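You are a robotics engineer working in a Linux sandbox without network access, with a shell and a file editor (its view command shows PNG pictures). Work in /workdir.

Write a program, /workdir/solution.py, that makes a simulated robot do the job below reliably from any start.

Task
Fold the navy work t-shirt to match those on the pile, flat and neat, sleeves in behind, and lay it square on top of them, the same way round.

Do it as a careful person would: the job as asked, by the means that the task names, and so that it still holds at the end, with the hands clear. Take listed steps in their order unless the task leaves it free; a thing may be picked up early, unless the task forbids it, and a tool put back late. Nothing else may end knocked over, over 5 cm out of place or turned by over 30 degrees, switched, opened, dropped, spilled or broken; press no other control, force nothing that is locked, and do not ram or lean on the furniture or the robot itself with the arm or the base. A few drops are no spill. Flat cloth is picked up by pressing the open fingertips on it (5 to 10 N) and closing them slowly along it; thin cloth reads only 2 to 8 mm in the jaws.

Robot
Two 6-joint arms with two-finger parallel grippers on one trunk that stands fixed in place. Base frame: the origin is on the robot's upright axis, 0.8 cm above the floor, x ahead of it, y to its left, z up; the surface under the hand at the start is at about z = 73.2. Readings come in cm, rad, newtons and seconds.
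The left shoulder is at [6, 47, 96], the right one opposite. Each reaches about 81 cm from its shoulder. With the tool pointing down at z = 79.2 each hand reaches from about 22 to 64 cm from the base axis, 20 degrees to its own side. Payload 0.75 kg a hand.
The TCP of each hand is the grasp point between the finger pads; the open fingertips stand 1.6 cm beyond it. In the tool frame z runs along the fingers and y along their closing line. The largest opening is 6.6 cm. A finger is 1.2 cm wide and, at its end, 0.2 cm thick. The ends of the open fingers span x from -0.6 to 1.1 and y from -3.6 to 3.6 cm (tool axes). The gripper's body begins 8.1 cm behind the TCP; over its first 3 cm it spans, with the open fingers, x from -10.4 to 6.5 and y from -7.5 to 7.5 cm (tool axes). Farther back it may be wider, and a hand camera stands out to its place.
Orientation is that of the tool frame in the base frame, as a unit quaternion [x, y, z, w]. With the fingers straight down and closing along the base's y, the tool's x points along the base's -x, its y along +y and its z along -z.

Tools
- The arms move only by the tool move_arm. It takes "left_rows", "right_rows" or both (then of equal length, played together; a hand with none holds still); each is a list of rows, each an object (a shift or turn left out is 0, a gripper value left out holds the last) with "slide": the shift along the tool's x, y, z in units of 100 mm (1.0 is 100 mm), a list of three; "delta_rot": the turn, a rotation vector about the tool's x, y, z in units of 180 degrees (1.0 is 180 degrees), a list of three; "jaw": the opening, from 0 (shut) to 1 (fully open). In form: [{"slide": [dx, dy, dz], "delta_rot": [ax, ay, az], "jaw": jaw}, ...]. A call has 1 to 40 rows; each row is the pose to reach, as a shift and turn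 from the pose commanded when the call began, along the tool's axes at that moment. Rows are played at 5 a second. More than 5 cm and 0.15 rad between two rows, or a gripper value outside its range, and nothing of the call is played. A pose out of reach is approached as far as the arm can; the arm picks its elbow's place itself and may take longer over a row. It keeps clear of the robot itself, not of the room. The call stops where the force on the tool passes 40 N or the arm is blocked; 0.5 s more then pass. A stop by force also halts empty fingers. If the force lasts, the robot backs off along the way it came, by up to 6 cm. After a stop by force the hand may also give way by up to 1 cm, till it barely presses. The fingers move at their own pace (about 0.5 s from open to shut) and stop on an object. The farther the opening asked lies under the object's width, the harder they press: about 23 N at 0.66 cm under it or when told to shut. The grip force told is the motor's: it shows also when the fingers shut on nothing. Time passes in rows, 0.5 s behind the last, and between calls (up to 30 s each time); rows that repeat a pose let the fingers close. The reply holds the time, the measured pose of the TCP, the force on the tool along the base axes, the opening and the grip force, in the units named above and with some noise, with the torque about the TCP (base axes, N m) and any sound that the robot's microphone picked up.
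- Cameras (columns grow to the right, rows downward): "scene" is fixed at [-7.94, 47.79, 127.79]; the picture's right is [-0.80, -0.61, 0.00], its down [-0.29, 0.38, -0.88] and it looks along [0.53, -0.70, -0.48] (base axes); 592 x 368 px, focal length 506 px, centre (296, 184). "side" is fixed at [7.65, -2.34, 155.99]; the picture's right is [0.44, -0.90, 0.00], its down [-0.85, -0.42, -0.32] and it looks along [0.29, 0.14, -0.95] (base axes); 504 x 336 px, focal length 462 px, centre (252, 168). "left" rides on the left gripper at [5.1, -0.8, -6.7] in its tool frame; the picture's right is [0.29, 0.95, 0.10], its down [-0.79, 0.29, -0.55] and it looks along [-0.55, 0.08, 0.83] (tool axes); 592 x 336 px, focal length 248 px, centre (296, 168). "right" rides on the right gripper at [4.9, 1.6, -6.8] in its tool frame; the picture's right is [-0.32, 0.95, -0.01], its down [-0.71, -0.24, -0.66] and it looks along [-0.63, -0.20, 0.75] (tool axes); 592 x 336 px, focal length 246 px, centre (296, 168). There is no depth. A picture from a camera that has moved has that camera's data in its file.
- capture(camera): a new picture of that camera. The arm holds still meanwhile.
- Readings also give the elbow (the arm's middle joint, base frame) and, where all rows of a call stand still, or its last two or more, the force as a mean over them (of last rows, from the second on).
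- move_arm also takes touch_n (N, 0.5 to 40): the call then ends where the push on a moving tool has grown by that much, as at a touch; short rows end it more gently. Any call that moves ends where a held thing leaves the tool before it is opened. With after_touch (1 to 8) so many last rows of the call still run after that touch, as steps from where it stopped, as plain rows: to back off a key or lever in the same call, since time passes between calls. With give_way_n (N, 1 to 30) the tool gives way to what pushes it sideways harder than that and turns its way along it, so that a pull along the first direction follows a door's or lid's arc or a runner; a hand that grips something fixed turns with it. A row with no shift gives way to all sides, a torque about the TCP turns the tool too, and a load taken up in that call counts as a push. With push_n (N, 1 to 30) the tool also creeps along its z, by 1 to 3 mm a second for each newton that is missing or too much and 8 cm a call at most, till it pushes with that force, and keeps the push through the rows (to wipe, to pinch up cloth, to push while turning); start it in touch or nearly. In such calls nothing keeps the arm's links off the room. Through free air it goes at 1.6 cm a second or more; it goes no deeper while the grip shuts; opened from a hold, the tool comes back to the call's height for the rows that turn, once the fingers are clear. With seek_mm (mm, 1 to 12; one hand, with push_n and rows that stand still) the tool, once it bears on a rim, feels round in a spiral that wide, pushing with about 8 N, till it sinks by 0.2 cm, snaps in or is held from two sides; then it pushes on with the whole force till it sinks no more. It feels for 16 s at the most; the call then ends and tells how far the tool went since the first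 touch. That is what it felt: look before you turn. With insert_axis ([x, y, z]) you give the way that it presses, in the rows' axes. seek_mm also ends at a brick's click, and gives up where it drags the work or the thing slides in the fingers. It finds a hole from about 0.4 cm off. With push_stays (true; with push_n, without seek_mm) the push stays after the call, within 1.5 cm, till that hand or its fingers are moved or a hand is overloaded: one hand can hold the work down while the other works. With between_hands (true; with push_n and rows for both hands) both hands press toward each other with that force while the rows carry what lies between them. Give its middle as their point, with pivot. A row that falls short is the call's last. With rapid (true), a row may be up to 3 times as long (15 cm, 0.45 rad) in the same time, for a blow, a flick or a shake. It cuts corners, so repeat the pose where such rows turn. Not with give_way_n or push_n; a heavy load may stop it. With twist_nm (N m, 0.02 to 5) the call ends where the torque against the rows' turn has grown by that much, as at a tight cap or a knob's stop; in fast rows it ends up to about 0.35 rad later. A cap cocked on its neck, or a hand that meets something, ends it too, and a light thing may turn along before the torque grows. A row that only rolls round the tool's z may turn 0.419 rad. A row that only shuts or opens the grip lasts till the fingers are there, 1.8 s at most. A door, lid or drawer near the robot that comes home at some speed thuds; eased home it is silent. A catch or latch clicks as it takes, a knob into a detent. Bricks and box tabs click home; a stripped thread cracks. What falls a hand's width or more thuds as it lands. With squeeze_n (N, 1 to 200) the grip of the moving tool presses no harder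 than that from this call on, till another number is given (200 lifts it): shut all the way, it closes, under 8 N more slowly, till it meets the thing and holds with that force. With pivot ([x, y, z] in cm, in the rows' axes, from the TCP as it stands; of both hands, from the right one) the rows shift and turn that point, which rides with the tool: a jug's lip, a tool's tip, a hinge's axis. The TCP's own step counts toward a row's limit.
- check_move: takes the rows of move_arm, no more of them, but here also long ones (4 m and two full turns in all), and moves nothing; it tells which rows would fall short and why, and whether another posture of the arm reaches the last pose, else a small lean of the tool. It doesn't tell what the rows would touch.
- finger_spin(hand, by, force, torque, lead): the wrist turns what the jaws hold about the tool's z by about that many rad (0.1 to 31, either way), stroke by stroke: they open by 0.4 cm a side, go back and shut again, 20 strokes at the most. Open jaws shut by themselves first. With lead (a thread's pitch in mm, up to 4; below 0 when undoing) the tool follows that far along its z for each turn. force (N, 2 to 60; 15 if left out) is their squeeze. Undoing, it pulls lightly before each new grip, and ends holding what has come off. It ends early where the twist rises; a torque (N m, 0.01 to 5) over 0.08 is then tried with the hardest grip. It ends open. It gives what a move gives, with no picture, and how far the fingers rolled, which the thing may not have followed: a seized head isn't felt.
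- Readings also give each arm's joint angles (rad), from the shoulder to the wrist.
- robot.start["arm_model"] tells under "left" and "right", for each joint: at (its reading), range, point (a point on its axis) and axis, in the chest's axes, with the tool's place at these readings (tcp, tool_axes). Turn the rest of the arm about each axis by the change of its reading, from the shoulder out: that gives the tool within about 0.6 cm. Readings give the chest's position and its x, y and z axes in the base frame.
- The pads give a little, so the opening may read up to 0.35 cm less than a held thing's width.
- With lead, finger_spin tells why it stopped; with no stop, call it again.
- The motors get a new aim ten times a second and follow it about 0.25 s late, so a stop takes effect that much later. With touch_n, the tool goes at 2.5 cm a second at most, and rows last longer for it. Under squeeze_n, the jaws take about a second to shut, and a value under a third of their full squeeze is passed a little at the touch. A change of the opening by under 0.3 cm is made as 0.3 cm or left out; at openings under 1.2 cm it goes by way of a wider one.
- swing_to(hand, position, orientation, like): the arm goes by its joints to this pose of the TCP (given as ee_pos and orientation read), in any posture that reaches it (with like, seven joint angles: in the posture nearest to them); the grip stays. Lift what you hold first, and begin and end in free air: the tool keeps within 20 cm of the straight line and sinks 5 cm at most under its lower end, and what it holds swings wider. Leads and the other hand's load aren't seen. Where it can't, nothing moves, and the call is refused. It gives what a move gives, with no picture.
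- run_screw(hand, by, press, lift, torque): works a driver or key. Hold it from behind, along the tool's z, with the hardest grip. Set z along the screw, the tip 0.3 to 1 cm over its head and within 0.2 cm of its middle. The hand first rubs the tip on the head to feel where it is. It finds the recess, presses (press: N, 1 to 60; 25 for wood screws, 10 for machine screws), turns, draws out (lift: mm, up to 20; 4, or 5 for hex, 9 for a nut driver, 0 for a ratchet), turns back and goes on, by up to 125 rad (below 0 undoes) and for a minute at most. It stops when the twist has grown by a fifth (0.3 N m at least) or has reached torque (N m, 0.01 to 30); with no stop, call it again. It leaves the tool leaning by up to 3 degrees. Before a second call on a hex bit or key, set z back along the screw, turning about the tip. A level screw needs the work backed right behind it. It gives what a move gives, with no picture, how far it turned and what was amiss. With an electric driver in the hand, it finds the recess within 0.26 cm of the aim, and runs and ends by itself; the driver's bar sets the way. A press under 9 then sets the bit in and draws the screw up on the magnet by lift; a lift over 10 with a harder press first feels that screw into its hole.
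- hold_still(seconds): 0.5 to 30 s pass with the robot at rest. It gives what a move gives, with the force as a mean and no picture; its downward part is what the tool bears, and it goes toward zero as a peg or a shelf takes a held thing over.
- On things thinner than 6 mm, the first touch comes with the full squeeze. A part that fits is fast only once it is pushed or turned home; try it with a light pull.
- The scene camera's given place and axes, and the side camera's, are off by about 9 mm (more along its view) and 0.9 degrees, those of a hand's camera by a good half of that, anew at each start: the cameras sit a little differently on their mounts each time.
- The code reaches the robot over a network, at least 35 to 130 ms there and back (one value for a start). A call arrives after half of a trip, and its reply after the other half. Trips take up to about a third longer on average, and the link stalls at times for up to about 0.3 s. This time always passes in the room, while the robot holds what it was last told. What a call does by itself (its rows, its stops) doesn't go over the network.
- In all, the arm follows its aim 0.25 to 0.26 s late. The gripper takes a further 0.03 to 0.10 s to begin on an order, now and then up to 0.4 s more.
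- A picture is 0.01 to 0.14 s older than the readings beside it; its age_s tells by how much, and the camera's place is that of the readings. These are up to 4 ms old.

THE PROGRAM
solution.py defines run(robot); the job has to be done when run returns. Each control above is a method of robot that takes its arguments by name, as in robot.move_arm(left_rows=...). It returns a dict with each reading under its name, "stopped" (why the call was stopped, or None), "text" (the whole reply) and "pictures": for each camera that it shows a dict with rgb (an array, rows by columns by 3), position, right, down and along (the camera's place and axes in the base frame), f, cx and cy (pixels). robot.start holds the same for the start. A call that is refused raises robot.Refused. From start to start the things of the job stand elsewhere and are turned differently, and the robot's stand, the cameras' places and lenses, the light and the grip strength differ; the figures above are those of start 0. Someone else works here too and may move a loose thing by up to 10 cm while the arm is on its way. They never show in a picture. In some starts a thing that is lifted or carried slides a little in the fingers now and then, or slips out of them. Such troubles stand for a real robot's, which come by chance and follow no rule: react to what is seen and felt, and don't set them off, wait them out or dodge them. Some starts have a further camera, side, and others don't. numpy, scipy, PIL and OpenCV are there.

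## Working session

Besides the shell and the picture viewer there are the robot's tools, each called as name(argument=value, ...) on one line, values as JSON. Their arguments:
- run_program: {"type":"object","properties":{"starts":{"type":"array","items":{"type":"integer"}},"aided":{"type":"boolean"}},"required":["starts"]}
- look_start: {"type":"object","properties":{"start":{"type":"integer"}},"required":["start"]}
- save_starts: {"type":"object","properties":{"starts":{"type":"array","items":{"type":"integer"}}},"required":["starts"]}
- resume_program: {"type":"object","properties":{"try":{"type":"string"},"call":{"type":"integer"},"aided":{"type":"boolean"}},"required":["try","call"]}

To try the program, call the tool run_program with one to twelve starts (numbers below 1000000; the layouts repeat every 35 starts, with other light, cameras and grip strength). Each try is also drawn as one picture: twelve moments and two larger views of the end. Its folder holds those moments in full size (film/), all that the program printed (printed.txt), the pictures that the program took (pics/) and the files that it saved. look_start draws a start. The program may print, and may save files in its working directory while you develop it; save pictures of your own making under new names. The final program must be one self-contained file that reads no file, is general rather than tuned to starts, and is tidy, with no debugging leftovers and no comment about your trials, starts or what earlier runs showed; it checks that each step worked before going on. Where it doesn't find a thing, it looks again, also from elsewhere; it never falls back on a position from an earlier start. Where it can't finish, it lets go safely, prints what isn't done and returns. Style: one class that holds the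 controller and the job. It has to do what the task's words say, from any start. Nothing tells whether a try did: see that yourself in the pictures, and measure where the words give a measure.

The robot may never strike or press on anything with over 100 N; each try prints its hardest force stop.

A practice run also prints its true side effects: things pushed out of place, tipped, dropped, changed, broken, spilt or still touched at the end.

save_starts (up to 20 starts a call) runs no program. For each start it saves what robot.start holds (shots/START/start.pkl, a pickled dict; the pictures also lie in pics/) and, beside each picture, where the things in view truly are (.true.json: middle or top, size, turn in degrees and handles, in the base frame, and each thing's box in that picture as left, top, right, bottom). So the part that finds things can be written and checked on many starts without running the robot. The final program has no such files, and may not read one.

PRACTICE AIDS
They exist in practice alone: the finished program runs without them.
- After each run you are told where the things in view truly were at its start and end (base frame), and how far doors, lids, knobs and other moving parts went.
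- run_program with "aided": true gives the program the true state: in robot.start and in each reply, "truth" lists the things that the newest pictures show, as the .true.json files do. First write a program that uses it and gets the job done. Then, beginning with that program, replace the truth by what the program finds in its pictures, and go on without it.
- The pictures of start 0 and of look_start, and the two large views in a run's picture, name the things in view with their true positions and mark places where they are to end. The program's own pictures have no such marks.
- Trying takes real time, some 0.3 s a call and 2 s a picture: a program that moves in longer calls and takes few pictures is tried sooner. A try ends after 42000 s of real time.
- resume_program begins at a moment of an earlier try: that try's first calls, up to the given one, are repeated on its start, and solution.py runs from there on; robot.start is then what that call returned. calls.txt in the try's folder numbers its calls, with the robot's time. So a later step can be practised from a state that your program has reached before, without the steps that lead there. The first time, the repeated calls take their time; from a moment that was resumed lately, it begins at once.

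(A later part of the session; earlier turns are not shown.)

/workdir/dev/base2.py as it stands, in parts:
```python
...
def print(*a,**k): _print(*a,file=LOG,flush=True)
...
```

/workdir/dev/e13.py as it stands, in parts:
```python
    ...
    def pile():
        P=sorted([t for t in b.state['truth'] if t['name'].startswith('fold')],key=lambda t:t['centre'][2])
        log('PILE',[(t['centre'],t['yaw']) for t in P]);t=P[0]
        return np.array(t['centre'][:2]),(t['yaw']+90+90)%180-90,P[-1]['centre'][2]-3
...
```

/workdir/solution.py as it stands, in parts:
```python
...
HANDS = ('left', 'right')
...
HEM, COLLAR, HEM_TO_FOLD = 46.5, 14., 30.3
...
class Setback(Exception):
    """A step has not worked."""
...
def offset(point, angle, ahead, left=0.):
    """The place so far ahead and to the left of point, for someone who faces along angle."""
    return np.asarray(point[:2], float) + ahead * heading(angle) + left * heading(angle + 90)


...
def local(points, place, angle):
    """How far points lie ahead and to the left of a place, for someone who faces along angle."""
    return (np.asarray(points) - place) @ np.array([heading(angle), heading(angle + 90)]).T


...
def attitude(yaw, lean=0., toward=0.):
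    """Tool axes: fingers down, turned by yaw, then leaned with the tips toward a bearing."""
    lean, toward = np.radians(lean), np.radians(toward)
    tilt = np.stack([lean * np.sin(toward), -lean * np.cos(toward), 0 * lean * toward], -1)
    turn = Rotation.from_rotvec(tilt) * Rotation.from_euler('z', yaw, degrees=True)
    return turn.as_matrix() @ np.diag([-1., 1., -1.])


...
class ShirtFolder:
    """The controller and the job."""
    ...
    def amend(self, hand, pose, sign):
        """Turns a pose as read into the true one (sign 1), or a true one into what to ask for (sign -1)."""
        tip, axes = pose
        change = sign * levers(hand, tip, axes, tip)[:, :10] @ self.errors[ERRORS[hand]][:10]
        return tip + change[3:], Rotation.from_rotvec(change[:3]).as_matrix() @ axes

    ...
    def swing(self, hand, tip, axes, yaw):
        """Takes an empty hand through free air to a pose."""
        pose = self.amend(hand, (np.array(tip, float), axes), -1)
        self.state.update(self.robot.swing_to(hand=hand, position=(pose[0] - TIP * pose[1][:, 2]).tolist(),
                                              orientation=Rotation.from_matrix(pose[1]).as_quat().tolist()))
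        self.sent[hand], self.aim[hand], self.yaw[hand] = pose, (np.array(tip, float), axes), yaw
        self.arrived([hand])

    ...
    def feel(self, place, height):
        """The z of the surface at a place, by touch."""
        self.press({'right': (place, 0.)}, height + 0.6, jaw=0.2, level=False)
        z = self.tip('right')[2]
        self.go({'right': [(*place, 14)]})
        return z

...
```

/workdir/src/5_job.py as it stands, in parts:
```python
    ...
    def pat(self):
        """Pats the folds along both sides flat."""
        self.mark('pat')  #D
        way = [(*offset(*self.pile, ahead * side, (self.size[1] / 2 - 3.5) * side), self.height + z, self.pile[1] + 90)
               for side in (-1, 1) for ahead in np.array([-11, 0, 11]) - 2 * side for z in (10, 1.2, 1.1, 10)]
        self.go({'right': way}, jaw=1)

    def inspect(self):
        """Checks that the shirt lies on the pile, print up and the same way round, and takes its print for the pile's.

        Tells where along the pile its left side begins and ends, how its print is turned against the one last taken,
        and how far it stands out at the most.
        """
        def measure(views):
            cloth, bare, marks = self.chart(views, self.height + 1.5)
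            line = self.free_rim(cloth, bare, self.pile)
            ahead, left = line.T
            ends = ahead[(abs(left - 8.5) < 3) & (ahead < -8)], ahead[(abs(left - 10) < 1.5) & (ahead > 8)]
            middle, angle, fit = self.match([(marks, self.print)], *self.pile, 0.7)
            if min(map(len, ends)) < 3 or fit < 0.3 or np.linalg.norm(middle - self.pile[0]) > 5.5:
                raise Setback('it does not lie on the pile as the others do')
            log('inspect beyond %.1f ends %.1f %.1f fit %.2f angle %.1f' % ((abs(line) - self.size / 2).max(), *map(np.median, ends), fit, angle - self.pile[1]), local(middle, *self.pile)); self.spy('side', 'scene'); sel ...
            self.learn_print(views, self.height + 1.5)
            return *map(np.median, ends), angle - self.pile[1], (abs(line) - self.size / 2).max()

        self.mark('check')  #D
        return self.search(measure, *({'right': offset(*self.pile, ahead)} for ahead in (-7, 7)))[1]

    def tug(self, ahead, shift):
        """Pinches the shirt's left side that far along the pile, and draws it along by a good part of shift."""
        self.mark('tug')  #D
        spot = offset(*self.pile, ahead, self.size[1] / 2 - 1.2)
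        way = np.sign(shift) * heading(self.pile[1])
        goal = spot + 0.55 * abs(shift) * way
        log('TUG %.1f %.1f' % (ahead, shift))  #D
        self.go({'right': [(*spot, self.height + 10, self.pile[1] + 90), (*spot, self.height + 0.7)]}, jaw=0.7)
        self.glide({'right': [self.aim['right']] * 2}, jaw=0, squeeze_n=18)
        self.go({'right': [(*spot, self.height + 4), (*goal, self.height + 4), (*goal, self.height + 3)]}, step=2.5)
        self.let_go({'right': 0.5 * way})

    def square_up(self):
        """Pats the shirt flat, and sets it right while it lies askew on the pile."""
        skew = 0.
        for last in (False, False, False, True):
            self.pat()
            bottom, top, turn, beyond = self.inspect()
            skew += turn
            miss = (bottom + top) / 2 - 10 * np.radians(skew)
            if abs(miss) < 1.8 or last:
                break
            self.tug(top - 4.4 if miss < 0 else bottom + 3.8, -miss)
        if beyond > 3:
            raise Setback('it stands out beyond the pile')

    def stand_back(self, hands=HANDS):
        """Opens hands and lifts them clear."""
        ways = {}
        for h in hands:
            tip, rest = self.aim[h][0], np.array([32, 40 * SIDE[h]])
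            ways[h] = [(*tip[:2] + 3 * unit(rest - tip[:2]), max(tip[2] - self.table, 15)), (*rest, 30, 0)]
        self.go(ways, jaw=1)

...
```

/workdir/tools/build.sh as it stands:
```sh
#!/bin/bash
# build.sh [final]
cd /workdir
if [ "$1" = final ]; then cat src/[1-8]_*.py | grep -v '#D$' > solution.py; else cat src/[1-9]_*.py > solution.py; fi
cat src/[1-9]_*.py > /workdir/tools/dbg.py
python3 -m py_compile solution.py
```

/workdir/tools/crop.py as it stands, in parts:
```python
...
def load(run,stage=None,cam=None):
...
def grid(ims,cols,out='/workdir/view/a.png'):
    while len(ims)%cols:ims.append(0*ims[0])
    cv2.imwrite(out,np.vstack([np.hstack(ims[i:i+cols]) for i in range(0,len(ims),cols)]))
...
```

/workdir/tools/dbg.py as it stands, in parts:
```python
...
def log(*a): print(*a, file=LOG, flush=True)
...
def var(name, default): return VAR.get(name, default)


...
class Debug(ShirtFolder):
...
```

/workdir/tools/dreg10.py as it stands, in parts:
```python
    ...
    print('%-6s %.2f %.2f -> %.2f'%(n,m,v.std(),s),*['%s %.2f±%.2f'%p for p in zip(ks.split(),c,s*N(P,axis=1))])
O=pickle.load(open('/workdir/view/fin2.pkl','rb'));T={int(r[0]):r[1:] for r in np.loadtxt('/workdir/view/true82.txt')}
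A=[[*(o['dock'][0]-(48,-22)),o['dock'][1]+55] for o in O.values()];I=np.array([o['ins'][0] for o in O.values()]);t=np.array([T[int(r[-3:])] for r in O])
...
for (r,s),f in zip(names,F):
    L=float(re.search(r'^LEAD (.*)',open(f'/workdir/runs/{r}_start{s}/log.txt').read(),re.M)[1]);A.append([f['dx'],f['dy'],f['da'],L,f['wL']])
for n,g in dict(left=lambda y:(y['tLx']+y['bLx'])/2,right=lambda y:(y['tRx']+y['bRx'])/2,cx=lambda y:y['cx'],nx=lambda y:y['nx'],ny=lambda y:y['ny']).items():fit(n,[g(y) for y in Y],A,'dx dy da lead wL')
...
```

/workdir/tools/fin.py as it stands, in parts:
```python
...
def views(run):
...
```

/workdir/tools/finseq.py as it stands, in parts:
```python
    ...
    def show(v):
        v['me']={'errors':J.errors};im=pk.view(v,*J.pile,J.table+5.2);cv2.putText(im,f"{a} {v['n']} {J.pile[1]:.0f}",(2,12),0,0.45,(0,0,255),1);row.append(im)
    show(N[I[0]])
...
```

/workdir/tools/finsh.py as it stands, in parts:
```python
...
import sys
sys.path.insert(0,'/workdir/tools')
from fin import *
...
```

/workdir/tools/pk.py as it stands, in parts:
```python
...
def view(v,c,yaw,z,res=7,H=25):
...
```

```bash
cd /workdir && python3 - <<'E'
p='src/5_job.py';s=open(p).read()
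s=s.replace("        and how far it stands out at the most.\n","        and its outline as seen from the pile.\n")
s=s.replace("angle - self.pile[1], (abs(line) - self.size / 2).max()\n","angle - self.pile[1], line\n")
s=s.replace('''while it lies askew on the pile."""
        skew = 0.
''','''while it lies askew on the pile or an end of it stands out."""
        skew, limit = 0., self.size[0] / 2 + 1.5
''')
s=s.replace('''            bottom, top, turn, beyond = self.inspect()
            skew += turn
            miss = (bottom + top) / 2 - 10 * np.radians(skew)
''','''            bottom, top, turn, line = self.inspect()
            skew += turn
            along = line[line[:, 1] > 0, 0]
            excess = along - np.clip(along, -limit, limit)
            miss = (bottom + top) / 2 - 10 * np.radians(skew) + excess.max() + excess.min()
''')
s=s.replace("        if beyond > 3:\n","        if (abs(line) - self.size / 2).max() > 3:\n")
open(p,'w').write(s)
E
diff old/src_089/5_job.py src/5_job.py; tools/build.sh
cat > tools/mkres.py <<'E'
# mkres.py RUN_START : state of a final-build run at its check, for the resume harness
import sys
sys.path.insert(0,'/workdir/tools')
from finsh import *
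O=pickle.load(open('/workdir/view/fin2.pkl','rb'));r=sys.argv[1].replace('_','_start');J,V=views(r);J.pile=O[r]['dock']
pickle.dump({k:getattr(J,k) for k in ('errors','table','edge','size','print','height','top','home','pile')},open('/workdir/view/res.pkl','wb'));print(J.table,J.pile,J.home)
E
python3 tools/mkres.py 091_547
cat > tools/res_tail2.py <<'E'

def run(robot):
    job = Debug(robot)
    for k, v in pickle.load(open('/workdir/view/res.pkl', 'rb')).items(): setattr(job, k, v)
    job.aim = {h: job.amend(h, job.sent[h], 1) for h in HANDS}; job.yaw = {'left': 0., 'right': 30.}
    job.swing('right', (32, -46, job.table + 20), attitude(0.), 0.)
    job.table = job.feel(np.array([32., -44.]), 0); print('table', job.table)
    job.pat = lambda pat=job.pat, n=[]: n.append(0) or (len(n) > 1 and pat())
    try: job.square_up()
    except Setback as e: print(e)
    print(*[l for l in open('log.txt') if l.startswith(('inspect', 'TUG'))])
E
cat tools/res_tail2.py >> solution.py
```

```text
299c299
<         and how far it stands out at the most.
---
>         and its outline as seen from the pile.
311c311
<             return *map(np.median, ends), angle - self.pile[1], (abs(line) - self.size / 2).max()
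---
>             return *map(np.median, ends), angle - self.pile[1], line
329,330c329,330
<         """Pats the shirt flat, and sets it right while it lies askew on the pile."""
<         skew = 0.
---
>         """Pats the shirt flat, and sets it right while it lies askew on the pile or an end of it stands out."""
>         skew, limit = 0., self.size[0] / 2 + 1.5
333c333
<             bottom, top, turn, beyond = self.inspect()
---
>             bottom, top, turn, line = self.inspect()
335c335,337
<             miss = (bottom + top) / 2 - 10 * np.radians(skew)
---
>             along = line[line[:, 1] > 0, 0]
>             excess = along - np.clip(along, -limit, limit)
>             miss = (bottom + top) / 2 - 10 * np.radians(skew) + excess.max() + excess.min()
339c341
<         if beyond > 3:
---
>         if (abs(line) - self.size / 2).max() > 3:
73.39297770922045 (array([ 45.1, -22.2]), np.float64(-53.17558163058798)) (array([ 47.1 , -30.79]), np.float64(-3.5763092041015625))
```

resume_program(try="091_start547", call=140, aided=true)

```text
start 547: the program crashed; ended at 220 s after 12 calls; force stops 0; side effects: work pile was pushed out of place; picture: runs/093_start547/film.png
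truly, at the start (base frame, cm): navy work t-shirt middle [41.8, 15.9, 74.8], its own corners (two of the hem, then the upper outer ends) [[32.9, -1.6, 73.2], [23.5, 26.5, 73.5], [42.7, 40.2, 73.5], [48.9, -1.8, 75.5]], the middle of its top edge [53.7, 22.8, 73.9], 32% lying open
truly, at the end (base frame, cm): navy work t-shirt middle [46.0, -22.4, 78.2], its own corners (two of the hem, then the upper outer ends) [[51.6, -31.2, 77.5], [49.0, -35.7, 77.2], [53.2, -26.4, 78.4], [47.2, -30.7, 77.1]], the middle of its top edge [56.2, -38.4, 76.0], 30% lying open; folded work t-shirt middle [45.2, -22.5, 76.0], turned -143.0 degrees; folded work t-shirt middle [44.6, -23.9, 74.0], turned -143.0 degrees
table 73.2454124265841
Traceback (most recent call last):
  File "solution.py", line 1202, in run
    try: job.square_up()
         ~~~~~~~~~~~~~^^
  File "solution.py", line 1056, in square_up
    bottom, top, turn, line = self.inspect()
                              ~~~~~~~~~~~~^^
  File "solution.py", line 1037, in inspect
    return self.search(measure, *({'right': offset(*self.pile, ahead)} for ahead in (-7, 7)))[1]
           ~~~~~~~~~~~^^^^^^^^^^^^^^^^^^^^^^^^^^^^^^^^^^^^^^^^^^^^^^^^^^^^^^^^^^^^^^^^^^^^^^^
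  File "solution.py", line 399, in search
    views += self.look({h: np.add(spot, (ahead, out * SIDE[h])) for h, spot in spots.items()})
             ~~~~~~~~~^^^^^^^^^^^^^^^^^^^^^^^^^^^^^^^^^^^^^^^^^^^^^^^^^^^^^^^^^^^^^^^^^^^^^^^^
  File "solution.py", line 392, in look
    return [self.shoot(h) for h in spots]
            ~~~~~~~~~~^^^
  File "solution.py", line 375, in shoot
    self.keep(view, camera)  #D
    ~~~~~~~~~^^^^^^^^^^^^^^
  File "solution.py", line 1164, in keep
    pickle.dump(dict(view={k: v for k, v in view.items() if k != 'rgb'}, me={k: v for k, v in vars(s).items() if k not in ('robot', 'state', 'views', 'im')}), open(f'v/{s.robot.n:03d}_{cam}.pkl', 'wb'))
    ~~~~~~~~~~~^^^^^^^^^^^^^^^^^^^^^^^^^^^^^^^^^^^^^^^^^^^^^^^^^^^^^^^^^^^^^^^^^^^^^^^^^^^^^^^^^^^^^^^^^^^^^^^^^^^^^^^^^^^^^^^^^^^^^^^^^^^^^^^^^^^^^^^^^^^^^^^^^^^^^^^^^^^^^^^^^^^^^^^^^^^^^^^^^^^^^^^^^^^
AttributeError: Can't get local object 'run.<locals>.<lambda>'
```

```bash
cd /workdir && python3 - <<'E'
p='tools/res_tail2.py';s=open(p).read()
s=s.replace("    job.pat = lambda pat=job.pat, n=[]: n.append(0) or (len(n) > 1 and pat())\n","    Debug.pat = lambda s, n=[]: n.append(0) or (len(n) > 1 and ShirtFolder.pat(s))\n")
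open(p,'w').write(s)
E
tools/build.sh; cat tools/res_tail2.py >> solution.py
```

```text
(no output)
```

resume_program(try="091_start547", call=140, aided=true)

```text
start 547: the program ran to its end; ended at 252 s after 23 calls; force stops 0; side effects: work pile was pushed out of place; picture: runs/094_start547/film.png
truly, at the start (base frame, cm): navy work t-shirt middle [41.8, 15.9, 74.8], its own corners (two of the hem, then the upper outer ends) [[32.9, -1.6, 73.2], [23.5, 26.5, 73.5], [42.7, 40.2, 73.5], [48.9, -1.8, 75.5]], the middle of its top edge [53.7, 22.8, 73.9], 32% lying open
truly, at the end (base frame, cm): navy work t-shirt middle [45.8, -21.7, 78.2], its own corners (two of the hem, then the upper outer ends) [[51.9, -30.4, 77.5], [49.1, -35.3, 77.2], [53.1, -25.5, 78.1], [47.4, -30.4, 77.1]], the middle of its top edge [57.1, -37.3, 76.9], 30% lying open; folded work t-shirt middle [45.2, -22.5, 76.0], turned -143.0 degrees; folded work t-shirt middle [44.6, -23.9, 74.0], turned -143.0 degrees
table 73.27621993367411
inspect beyond 2.9 ends -16.4 18.9 fit 0.85 angle -1.4 [2.84 0.87]
 TUG -12.6 -2.9
 inspect beyond 2.3 ends -16.9 18.1 fit 0.81 angle 5.5 [-1.18  0.26]
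```

```bash
cd /workdir; cat tools/pk.py | head -30; ls runs/094_start547/v runs/094_start547/pics; cat > tools/resv.py <<'E'
# resv.py RUN_START... : right-hand pictures of a resumed run in the true pile's frame
import sys,glob,pickle,cv2,numpy as np
sys.path.insert(0,'/workdir/tools')
import pk;from crop import grid
ims=[]
for a in sys.argv[1:]:
    d='/workdir/runs/'+a.replace('_','_start')
    P=[p for p in sorted(glob.glob(d+'/pics/*_right.png'))];F=sorted(glob.glob(d+'/v/*_right.pkl'));P=P[-len(F):]
    for f,p in zip(F,P):
        o=pickle.load(open(f,'rb'));v=o['view'];v['me']=o['me'];v['rgb']=cv2.imread(p)[...,::-1].copy();t=v['things']['fold']
        im=pk.view(v,np.array(t['centre']),t['yaw']+90,t['centre'][2]+2.2);cv2.putText(im,f"{a} {v['n']}",(2,12),0,0.45,(0,0,255),1);ims.append(im)
grid(ims,4)
E
python3 tools/resv.py 094_547
```

```text
# pk.py cols RUN:STAGE:CAM[:index] ... : packet seen from above in the true pile's frame, with the pile's true box
import sys,cv2,numpy as np
sys.path.insert(0,'/workdir/tools')
from crop import load,grid
from scipy.spatial.transform import Rotation
def view(v,c,yaw,z,res=7,H=25):
    me=v['me'];ch=v['levers']@me['errors'];ax=Rotation.from_rotvec(ch[:3]).apply([v['right'],v['down'],v['along']])
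    K=np.array([[v['f'],0,v['cx']],[0,v['f'],v['cy']],[0,0,1]]);a=np.radians(yaw)
    u=np.array([np.cos(a),np.sin(a),0]);w=np.array([-np.sin(a),np.cos(a),0])
    P=np.c_[-w/res,-u/res,np.r_[c[:2],z]+H*(u+w)-v['position']-ch[3:]]
    im=cv2.warpPerspective(v['rgb'],K@ax@P,(2*H*res,2*H*res),flags=cv2.INTER_CUBIC|cv2.WARP_INVERSE_MAP)
    im=np.uint8(np.clip(im[...,::-1]*(330/np.percentile(v['rgb'].reshape(-1,3),90,axis=0)[::-1]),0,255)).copy()
    cv2.rectangle(im,(int((H-14.3)*res),int((H-18.6)*res)),(int((H+14.3)*res),int((H+18.6)*res)),(0,0,255),1)
    return im
if __name__=='__main__':
    ims=[]
    for s in sys.argv[2:]:
        r,st,c,*i=s.split(':');V=load(r.replace('_','_start',1),st,[c])
        if not V:continue
        v=V[int(i[0]) if i else -1];p=v['things']['fold']
        im=view(v,np.array(p['centre']),p['yaw']+90,p['centre'][2]+2.2);cv2.putText(im,r+' '+c,(2,12),0,0.45,(0,0,255),1);ims.append(im)
    grid(ims,int(sys.argv[1]))
runs/094_start547/pics:
169_right.json
169_right.png
181_right.json
181_right.png
183_right.json
183_right.png
193_right.json
193_right.png
195_right.json
195_right.png

runs/094_start547/v:
011_right.pkl
013_right.pkl
021_right.pkl
023_right.pkl
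```

View /workdir/view/a.png

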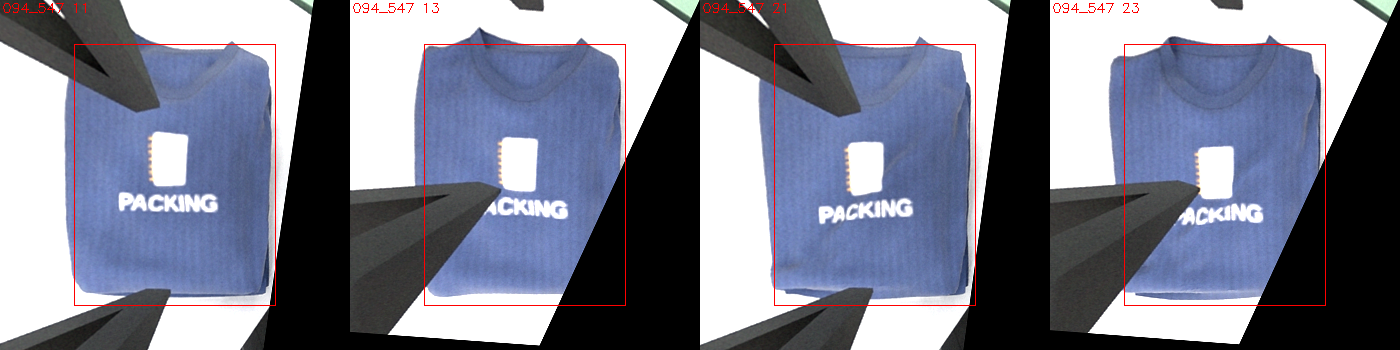

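```bash
cd /workdir && python3 - <<'E'
p='src/5_job.py';s=open(p).read()
s=s.replace("        spot = offset(*self.pile, ahead, self.size[1] / 2 - 1.2)\n","        spot = offset(*self.pile, ahead, self.size[1] / 2 - 1.2)\n        spot = offset(*self.pile, ahead + var('tin', 0) * np.sign(ahead), var('tl', self.size[1] / 2 - 1.2))  #D\n")
open(p,'w').write(s)
E
echo '{"all":{"tl":6}}' > src/var.json; tools/build.sh; cat tools/res_tail2.py >> solution.py
```

```text
(no output)
```

resume_program(try="091_start547", call=140, aided=true)

```text
start 547: the simulator could not run this start; take another
```

```bash
cd /workdir; ls runs | tail -3; ls runs/095* 2>/dev/null
```

```text
093_start547
094_start547
095_start547
c01_check.png
c02_check.png
log.txt
pics
printed.txt
solution.py
v
```

```bash
cd /workdir && cat runs/095_start547/printed.txt | tail -5; tail -12 runs/095_start547/log.txt | cut -c1-200; df -h /workdir | tail -1
```

```text
table 73.2651539165691
=== check t=218.0 real=6 #10
[ 7 t=220.1 #11] | r [ 37.6 -19.3 31.2] e=[-0.4 -0.2 -0.8] ln=15 F=[-5 -4 -3] w=6.61/0
[ 8 t=221.6 #13] | r [ 45.8 -29.4 31.2] e=[-0. -0. -0.8] ln=15 F=[-6 -2 -3] w=6.61/0
inspect beyond 3.0 ends -16.4 18.9 fit 0.85 angle -0.8 [2.84 0.87]
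truth centre=[46.0,-22.4,78.2] corners=[[66.8,-29.3,78.0],[44.8,-1.9,78.7],[25.4,-16.5,78.0],[45.2,-43.9,77.2]] top_z=80.6 own_corners=[[51.6,-31.2,77.5],[49.0,-35.7,77.2],[53.2,-26.4,78.4],[47.2,-30.
=== tug t=221.6 real=9 #14
TUG -12.6 -2.9
[ 16 t=225.2 #15] | r [42.2 -8.4 4.5] e=[-0.2 0.1 0.1] ln=0 F=[-2 -1 9] w=4.58/0
[ 37 t=227.2 #16] | r [42.7 -8.8 4.5] e=[ 0.4 -0.3 0.1] ln=0 F=[-1 -1 10] w=1.16/15
[ 61 t=229.1 #17] | r [41.3 -8.2 5.7] e=[-0.1 -0.9 -1. ] ln=0 F=[ 0 -2 0] w=0.67/21
[ 76 t=230.9 #18] | r [40.7 -7.6 12.2] e=[-0.4 -0.8 -2.5] ln=0 F=[ 0 0 -2] w=2.96/0
=== pat t=230.9 real=76 #18
/dev/vda        252G   15G   67G  19% /
```

resume_program(try="091_start547", call=140, aided=true)

```text
start 547: the program ran to its end; ended at 252 s after 24 calls; force stops 0; side effects: work pile was pushed out of place; picture: runs/096_start547/film.png
truly, at the start (base frame, cm): navy work t-shirt middle [41.8, 15.9, 74.8], its own corners (two of the hem, then the upper outer ends) [[32.9, -1.6, 73.2], [23.5, 26.5, 73.5], [42.7, 40.2, 73.5], [48.9, -1.8, 75.5]], the middle of its top edge [53.7, 22.8, 73.9], 32% lying open
truly, at the end (base frame, cm): navy work t-shirt middle [45.5, -21.9, 78.2], its own corners (two of the hem, then the upper outer ends) [[51.6, -30.5, 77.4], [49.1, -35.3, 77.2], [52.8, -25.5, 78.2], [47.2, -30.4, 77.1]], the middle of its top edge [56.6, -37.8, 76.6], 30% lying open; folded work t-shirt middle [45.2, -22.5, 76.0], turned -143.0 degrees; folded work t-shirt middle [44.6, -23.9, 74.0], turned -143.0 degrees
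table 73.24498390067178
inspect beyond 3.0 ends -16.4 19.0 fit 0.86 angle -1.4 [2.84 0.87]
 TUG -12.6 -3.0
 inspect beyond 2.0 ends -16.7 17.8 fit 0.83 angle 4.8 [-1.42 -0.31]
```

```bash
cd /workdir; python3 tools/resv.py 096_547
```

```text
(no output)
```

View /workdir/view/a.png

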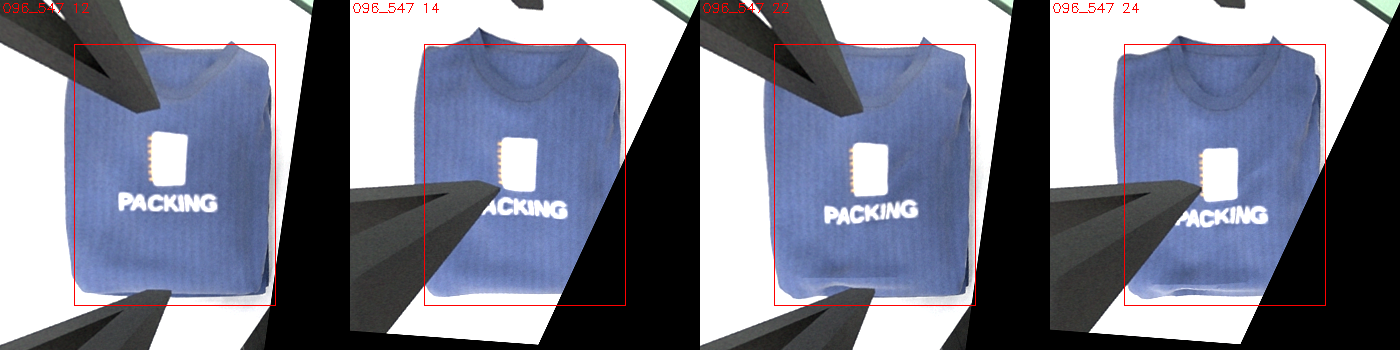

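```bash
cd /workdir && echo '{"all":{"tl":6,"tin":2.4}}' > src/var.json
```

```text
(no output)
```

resume_program(try="091_start547", call=140, aided=true)

```text
start 547: the program ran to its end; ended at 247 s after 23 calls; force stops 0; side effects: work pile was pushed out of place; picture: runs/097_start547/film.png
truly, at the start (base frame, cm): navy work t-shirt middle [41.8, 15.9, 74.8], its own corners (two of the hem, then the upper outer ends) [[32.9, -1.6, 73.2], [23.5, 26.5, 73.5], [42.7, 40.2, 73.5], [48.9, -1.8, 75.5]], the middle of its top edge [53.7, 22.8, 73.9], 32% lying open
truly, at the end (base frame, cm): navy work t-shirt middle [45.7, -22.1, 78.2], its own corners (two of the hem, then the upper outer ends) [[51.6, -31.0, 77.5], [49.1, -35.5, 77.3], [53.1, -26.1, 78.3], [47.2, -30.7, 77.1]], the middle of its top edge [56.2, -37.7, 77.0], 30% lying open; folded work t-shirt middle [45.2, -22.5, 76.0], turned -143.0 degrees; folded work t-shirt middle [44.6, -23.9, 74.0], turned -143.0 degrees
table 73.27621993367411
inspect beyond 2.9 ends -16.4 18.9 fit 0.85 angle -1.4 [2.84 0.87]
 TUG -12.6 -2.9
 inspect beyond 1.6 ends -16.6 17.8 fit 0.82 angle 3.9 [-1.3 -0.4]
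```

```bash
cd /workdir; python3 tools/resv.py 097_547; grep -A5 TUG runs/097_start547/log.txt | cut -c1-120
```

```text
TUG -12.6 -2.9
[ 18 t=224.8 #14] | r [40.8 -6.7 4.5] e=[-0.1 -0.1 0.1] ln=0 F=[-2 -2 10] w=4.61/0
[ 46 t=227.0 #15] | r [41.3 -7. 4.4] e=[ 0.3 -0.3 -0. ] ln=0 F=[ 1 -1 8] w=0.35/22
[ 61 t=228.4 #16] | r [39.9 -6.3 5.6] e=[-0. -1. -1.1] ln=0 F=[-2 -5 1] w=0.35/22
[ 78 t=230.1 #17] | r [39.4 -5.6 12.4] e=[-0.2 -0.7 -2.3] ln=0 F=[ 1 -1 -2] w=2.96/0
=== pat t=230.1 real=78 #17
```

View /workdir/view/a.png

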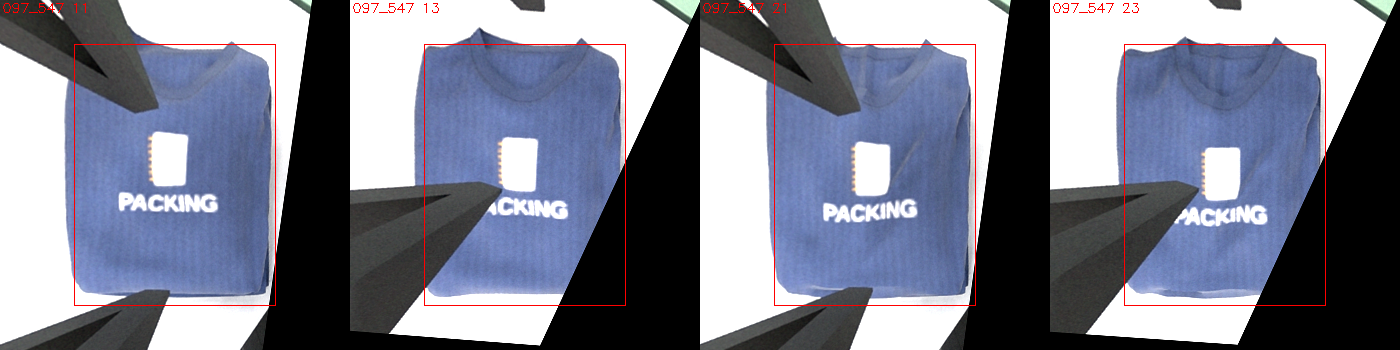

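```bash
cd /workdir && python3 - <<'E'
p='src/5_job.py';s=open(p).read()
s=s.replace("(*spot, self.height + 0.7)]}, jaw=0.7)\n","(*spot, self.height + 0.7)]}, jaw=var('tj', 0.7))\n")
open(p,'w').write(s)
E
echo '{"all":{"tl":6,"tin":3.0,"tj":0.42}}' > src/var.json; tools/build.sh; cat tools/res_tail2.py >> solution.py
```

```text
(no output)
```

resume_program(try="091_start547", call=140, aided=true)

```text
start 547: the program ran to its end; ended at 298 s after 44 calls; force stops 0; side effects: work pile was pushed out of place; picture: runs/098_start547/film.png
truly, at the start (base frame, cm): navy work t-shirt middle [41.8, 15.9, 74.8], its own corners (two of the hem, then the upper outer ends) [[32.9, -1.6, 73.2], [23.5, 26.5, 73.5], [42.7, 40.2, 73.5], [48.9, -1.8, 75.5]], the middle of its top edge [53.7, 22.8, 73.9], 32% lying open
truly, at the end (base frame, cm): navy work t-shirt middle [45.9, -22.4, 78.2], its own corners (two of the hem, then the upper outer ends) [[51.6, -31.1, 77.5], [49.0, -35.7, 77.2], [53.2, -26.3, 78.4], [47.2, -30.7, 77.1]], the middle of its top edge [56.2, -38.4, 76.0], 31% lying open; folded work t-shirt middle [45.2, -22.5, 76.0], turned -143.0 degrees; folded work t-shirt middle [44.6, -23.9, 74.0], turned -143.0 degrees
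table 73.2651539165691
inspect beyond 3.0 ends -16.4 18.9 fit 0.85 angle -0.8 [2.84 0.87]
 TUG -12.6 -2.9
 inspect beyond 3.0 ends -16.6 18.9 fit 0.87 angle 1.2 [-0.21 -0.03]
 TUG -12.8 -2.6
 inspect beyond 3.0 ends -16.6 18.9 fit 0.86 angle -0.7 [0. 0.]
 TUG -12.8 -2.7
 inspect beyond 2.8 ends -17.0 18.8 fit 0.86 angle 1.6 [-0.18 -0.24]
```

```bash
cd /workdir; grep -A3 TUG runs/098_start547/log.txt | cut -c1-120;  echo '{"all":{"tl":6,"tin":2.0,"tj":0.52}}' > src/var.json
```

```text
TUG -12.6 -2.9
[ 19 t=225.5 #15] | r [40.4 -6.2 4.2] e=[-0.2 -0. -0.2] ln=0 F=[-2 -2 5] w=2.81/0
[ 36 t=227.1 #16] | r [40.4 -6.3 4. ] e=[-0.1 -0.1 -0.4] ln=0 F=[-1 -1 4] w=0.23/22
[ 52 t=228.4 #17] | r [39.3 -5.8 5.4] e=[-0.4 -0.9 -1.3] ln=0 F=[-2 -4 0] w=0.23/23
--
TUG -12.8 -2.6
[ 166 t=250.8 #25] | r [40.2 -6.2 4.1] e=[-0.2 -0.2 -0.3] ln=0 F=[0 0 4] w=2.78/0
[ 186 t=252.5 #26] | r [40.3 -6.2 4. ] e=[-0.2 -0.2 -0.4] ln=0 F=[1 1 3] w=0.23/17
[ 200 t=253.9 #27] | r [39.3 -5.7 5.5] e=[-0.4 -0.8 -1.2] ln=0 F=[-1 -3 0] w=0.23/17
--
TUG -12.8 -2.7
[ 314 t=276.1 #35] | r [40.4 -6.2 4.2] e=[-0. -0.2 -0.2] ln=0 F=[0 0 6] w=2.75/0
[ 333 t=277.7 #36] | r [40.4 -6.2 4. ] e=[-0.1 -0.2 -0.4] ln=0 F=[0 0 3] w=0.23/19
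[ 350 t=279.1 #37] | r [39.2 -5.7 5.4] e=[-0.3 -0.9 -1.3] ln=0 F=[-2 -4 0] w=0.2/19
```

resume_program(try="091_start547", call=140, aided=true)

```text
start 547: the program ran to its end; ended at 276 s after 34 calls; force stops 0; side effects: work pile was pushed out of place; picture: runs/099_start547/film.png
truly, at the start (base frame, cm): navy work t-shirt middle [41.8, 15.9, 74.8], its own corners (two of the hem, then the upper outer ends) [[32.9, -1.6, 73.2], [23.5, 26.5, 73.5], [42.7, 40.2, 73.5], [48.9, -1.8, 75.5]], the middle of its top edge [53.7, 22.8, 73.9], 32% lying open
truly, at the end (base frame, cm): navy work t-shirt middle [45.9, -22.4, 78.2], its own corners (two of the hem, then the upper outer ends) [[51.6, -31.1, 77.5], [49.0, -35.6, 77.2], [53.2, -26.3, 78.4], [47.2, -30.6, 77.1]], the middle of its top edge [56.1, -38.4, 75.9], 30% lying open; folded work t-shirt middle [45.2, -22.5, 76.0], turned -143.0 degrees; folded work t-shirt middle [44.6, -23.9, 74.0], turned -143.0 degrees
table 73.27536220121897
inspect beyond 3.0 ends -16.4 18.9 fit 0.85 angle -0.8 [2.84 0.87]
 TUG -12.6 -2.9
 inspect beyond 3.0 ends -16.5 18.9 fit 0.85 angle 1.3 [-0.21 -0.03]
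 TUG -12.7 -2.6
 inspect beyond 2.6 ends -16.5 18.6 fit 0.86 angle 1.4 [-0.42 -0.06]
```

```bash
cd /workdir; python3 - <<'E'
p='src/5_job.py';s=open(p).read()
s=s.replace("jaw=var('tj', 0.7))","jaw=0.7)")
s=s.replace("        spot = offset(*self.pile, ahead + var('tin', 0) * np.sign(ahead), var('tl', self.size[1] / 2 - 1.2))  #D\n","")
s=s.replace('''    def tug(self, ahead, shift):
        """Pinches the shirt's left side that far along the pile, and draws it along by a good part of shift."""
''','''    def tug(self, ahead, left, shift):
        """Pinches the shirt at that place on the pile, and draws it along the pile by a good part of shift."""
''')
s=s.replace("        spot = offset(*self.pile, ahead, self.size[1] / 2 - 1.2)\n","        spot = offset(*self.pile, ahead, left)\n")
s=s.replace("            self.tug(top - 4.4 if miss < 0 else bottom + 3.8, -miss)\n",
"""            if miss > 0 and excess.max() > miss / 3:
                self.tug(bottom + 1.5, COLLAR / 2, -miss)
            else:
                self.tug(top - 4.4 if miss < 0 else bottom + 3.8, self.size[1] / 2 - 1.2, -miss)
""")
open(p,'w').write(s)
E
echo '{}' > src/var.json; grep -n "var(" src/[1-8]*.py | grep -v '#D$'; tools/build.sh; python3 tools/mkres.py 089_535; cat tools/res_tail2.py >> solution.py
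```

```text
73.74852804581224 (array([ 48.5 , -22.15]), np.float64(-46.623975862341354)) (array([ 42.71, -44.24]), np.float64(-5.582603454589844))
```

resume_program(try="089_start535", call=128, aided=true)

```text
start 535: the program ran to its end; ended at 247 s after 22 calls; force stops 0; side effects: work pile was pushed out of place; picture: runs/100_start535/film.png
truly, at the start (base frame, cm): navy work t-shirt middle [38.0, 1.0, 75.7], its own corners (two of the hem, then the upper outer ends) [[20.6, -8.1, 74.1], [29.1, 20.3, 74.4], [52.7, 20.4, 74.4], [33.6, -17.5, 76.4]], the middle of its top edge [51.6, -0.2, 74.8], 31% lying open; folded work t-shirt middle [43.2, -44.3, 76.9], turned -94.0 degrees; folded work t-shirt middle [43.7, -45.5, 74.9], turned -96.0 degrees
truly, at the end (base frame, cm): navy work t-shirt middle [47.6, -20.9, 79.2], its own corners (two of the hem, then the upper outer ends) [[49.8, -26.9, 79.9], [52.8, -31.3, 79.7], [55.3, -31.9, 78.3], [47.4, -29.4, 78.0]], the middle of its top edge [59.7, -35.2, 78.0], 30% lying open; folded work t-shirt middle [49.0, -22.3, 76.9], turned -135.0 degrees; folded work t-shirt middle [47.8, -22.7, 74.9], turned -136.0 degrees
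table 73.98413494694674
inspect beyond 3.0 ends -21.0 17.4 fit 0.79 angle -2.8 [1.57 0.72]
 TUG 13.0 2.8
 inspect beyond 1.8 ends -19.7 16.8 fit 0.83 angle -1.9 [0.46 0.05]
```

```bash
cd /workdir; python3 tools/resv.py 100_535
```

```text
(no output)
```

View /workdir/view/a.png

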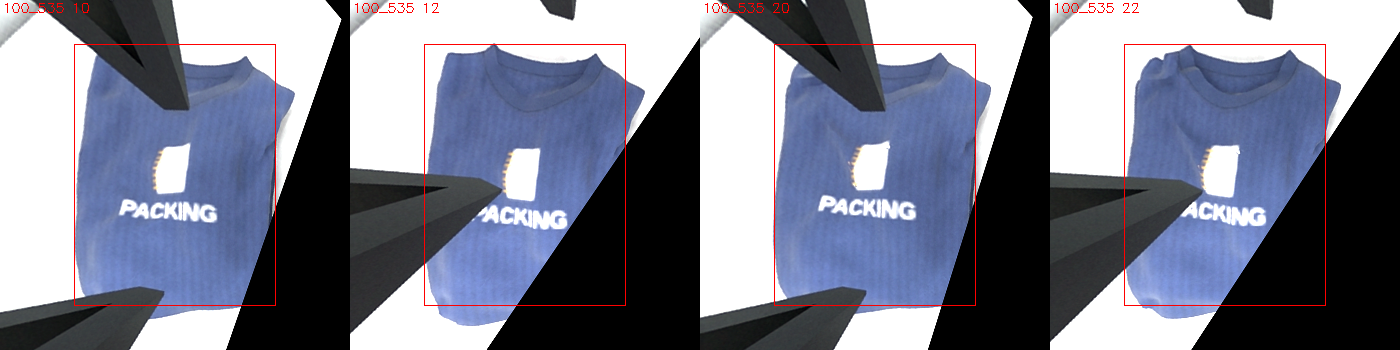

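```bash
cd /workdir && python3 - <<'E'
p='src/5_job.py';s=open(p).read()
s=s.replace("        spot = offset(*self.pile, ahead, left)\n","        spot = offset(*self.pile, ahead, left)\n        spot = offset(*self.pile, ahead + var('tin', 0) * np.sign(ahead), var('tl', left))  #D\n")
open(p,'w').write(s)
E
echo '{"all":{"tl":10.3,"tin":2.4}}' > src/var.json; tools/build.sh; cat tools/res_tail2.py >> solution.py
```

```text
(no output)
```

resume_program(try="089_start535", call=128, aided=true)

```text
start 535: the program ran to its end; ended at 248 s after 22 calls; force stops 0; side effects: work pile was pushed out of place; picture: runs/101_start535/film.png
truly, at the start (base frame, cm): navy work t-shirt middle [38.0, 1.0, 75.7], its own corners (two of the hem, then the upper outer ends) [[20.6, -8.1, 74.1], [29.1, 20.3, 74.4], [52.7, 20.4, 74.4], [33.6, -17.5, 76.4]], the middle of its top edge [51.6, -0.2, 74.8], 31% lying open; folded work t-shirt middle [43.2, -44.3, 76.9], turned -94.0 degrees; folded work t-shirt middle [43.7, -45.5, 74.9], turned -96.0 degrees
truly, at the end (base frame, cm): navy work t-shirt middle [47.6, -20.9, 79.2], its own corners (two of the hem, then the upper outer ends) [[49.9, -26.8, 79.8], [52.9, -31.3, 79.6], [55.3, -31.9, 78.3], [47.5, -29.4, 78.0]], the middle of its top edge [60.0, -36.0, 78.0], 30% lying open; folded work t-shirt middle [49.0, -22.3, 76.9], turned -135.0 degrees; folded work t-shirt middle [47.8, -22.7, 74.9], turned -136.0 degrees
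table 73.98143651600812
inspect beyond 3.0 ends -21.0 17.4 fit 0.79 angle -3.3 [1.68 0.61]
 TUG 13.0 2.7
 inspect beyond 2.4 ends -19.9 18.2 fit 0.85 angle 0.3 [0.35 0.15]
```

```bash
cd /workdir; python3 tools/resv.py 101_535; grep -A3 TUG runs/101_start535/log.txt | cut -c1-120
```

```text
TUG 13.0 2.7
[ 20 t=222.2 #13] | r [ 66. -26.1 4.6] e=[-0.5 0.1 0.2] ln=14 F=[-12 -4 11] w=4.6/0
[ 150 t=228.0 #14] | r [ 66. -25.3 4.4] e=[-0.6 0.9 -0. ] ln=14 F=[-7 -1 8] w=0.0/1
[ 179 t=229.4 #15] | r [ 66.9 -27.3 5. ] e=[-0.7 0. -1.7] ln=16 F=[5 2 0] w=0.0/0
```

View /workdir/view/a.png

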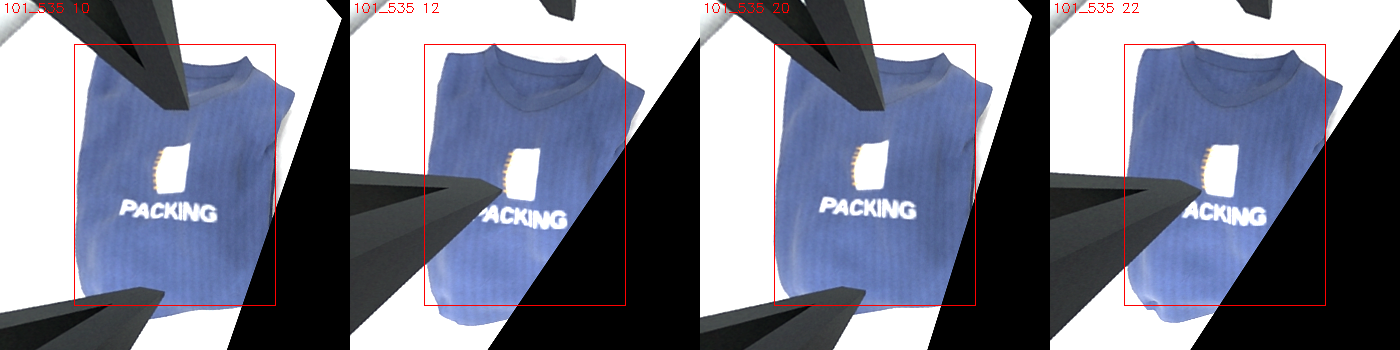

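```bash
cd /workdir && python3 - <<'E'
p='src/5_job.py';s=open(p).read()
s=s.replace("        spot = offset(*self.pile, ahead, left)\n        spot = offset(*self.pile, ahead + var('tin', 0) * np.sign(ahead), var('tl', left))  #D\n","")
s=s.replace('''    def tug(self, ahead, left, shift):
        """Pinches the shirt at that place on the pile, and draws it along the pile by a good part of shift."""
''','''    def tug(self, spot, shift):
        """Pinches the folded shirt at a spot, and draws it along the pile by a good part of shift."""
''')
s=s.replace("log('TUG %.1f %.1f' % (ahead, shift))","log('TUG', local(spot, *self.pile), shift)")
a=s.index("    def square_up(self):");b=s.index("    def stand_back(")
s=s[:a]+'''    def square_up(self):
        """Pats the shirt flat and sets it right: by the other end if an end stands out, by its side if it is askew."""
        skew, limit = 0., self.size[0] / 2 + 1.5
        for last in (False, False, False, True):
            self.pat()
            bottom, top, turn, line = self.inspect()
            skew += turn
            along = line[line[:, 1] > 0, 0]
            excess = max(along.max(), limit) + min(along.min(), -limit)
            miss = (bottom + top) / 2 - 10 * np.radians(skew) + excess
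            if abs(miss) < 1.8 or last:
                break
            if excess / miss > 1 / 3:
                spot = (top - 2.2, COLLAR / 2 + 3.3) if miss < 0 else (bottom + 1.5, COLLAR / 2 - 0.5)
            else:
                spot = (top - 4.4 if miss < 0 else bottom + 3.8), self.size[1] / 2 - 1.2
            self.tug(offset(*self.pile, *spot), -miss)
        if (abs(line) - self.size / 2).max() > 3:
            raise Setback('it stands out beyond the pile')

'''+s[b:]
open(p,'w').write(s)
E
echo '{}' > src/var.json; tools/build.sh final; diff old/final_089.py solution.py; awk 'length>120' solution.py; grep -n "#D\|var(\|log(" solution.py | grep -v np.log; python3 -m pyflakes solution.py 2>&1 | head; cp solution.py old/final_102.py; rm -rf old/src_102; cp -r src old/src_102
```

```text
977c977
<         and how far it stands out at the most.
---
>         and its outline as seen from the pile.
988c988
<             return *map(np.median, ends), angle - self.pile[1], (abs(line) - self.size / 2).max()
---
>             return *map(np.median, ends), angle - self.pile[1], line
992,994c992,993
<     def tug(self, ahead, shift):
<         """Pinches the shirt's left side that far along the pile, and draws it along by a good part of shift."""
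<         spot = offset(*self.pile, ahead, self.size[1] / 2 - 1.2)
---
>     def tug(self, spot, shift):
>         """Pinches the folded shirt at a spot, and draws it along the pile by a good part of shift."""
1003,1004c1002,1003
<         """Pats the shirt flat, and sets it right while it lies askew on the pile."""
<         skew = 0.
---
>         """Pats the shirt flat and sets it right: by the other end if an end stands out, by its side if it is askew."""
>         skew, limit = 0., self.size[0] / 2 + 1.5
1007c1006
<             bottom, top, turn, beyond = self.inspect()
---
>             bottom, top, turn, line = self.inspect()
1009c1008,1010
<             miss = (bottom + top) / 2 - 10 * np.radians(skew)
---
>             along = line[line[:, 1] > 0, 0]
>             excess = max(along.max(), limit) + min(along.min(), -limit)
>             miss = (bottom + top) / 2 - 10 * np.radians(skew) + excess
1012,1013c1013,1018
<             self.tug(top - 4.4 if miss < 0 else bottom + 3.8, -miss)
<         if beyond > 3:
---
>             if excess / miss > 1 / 3:
>                 spot = (top - 2.2, COLLAR / 2 + 3.3) if miss < 0 else (bottom + 1.5, COLLAR / 2 - 0.5)
>             else:
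>                 spot = (top - 4.4 if miss < 0 else bottom + 3.8), self.size[1] / 2 - 1.2
>             self.tug(offset(*self.pile, *spot), -miss)
>         if (abs(line) - self.size / 2).max() > 3:
python3.13: No module named pyflakes
```

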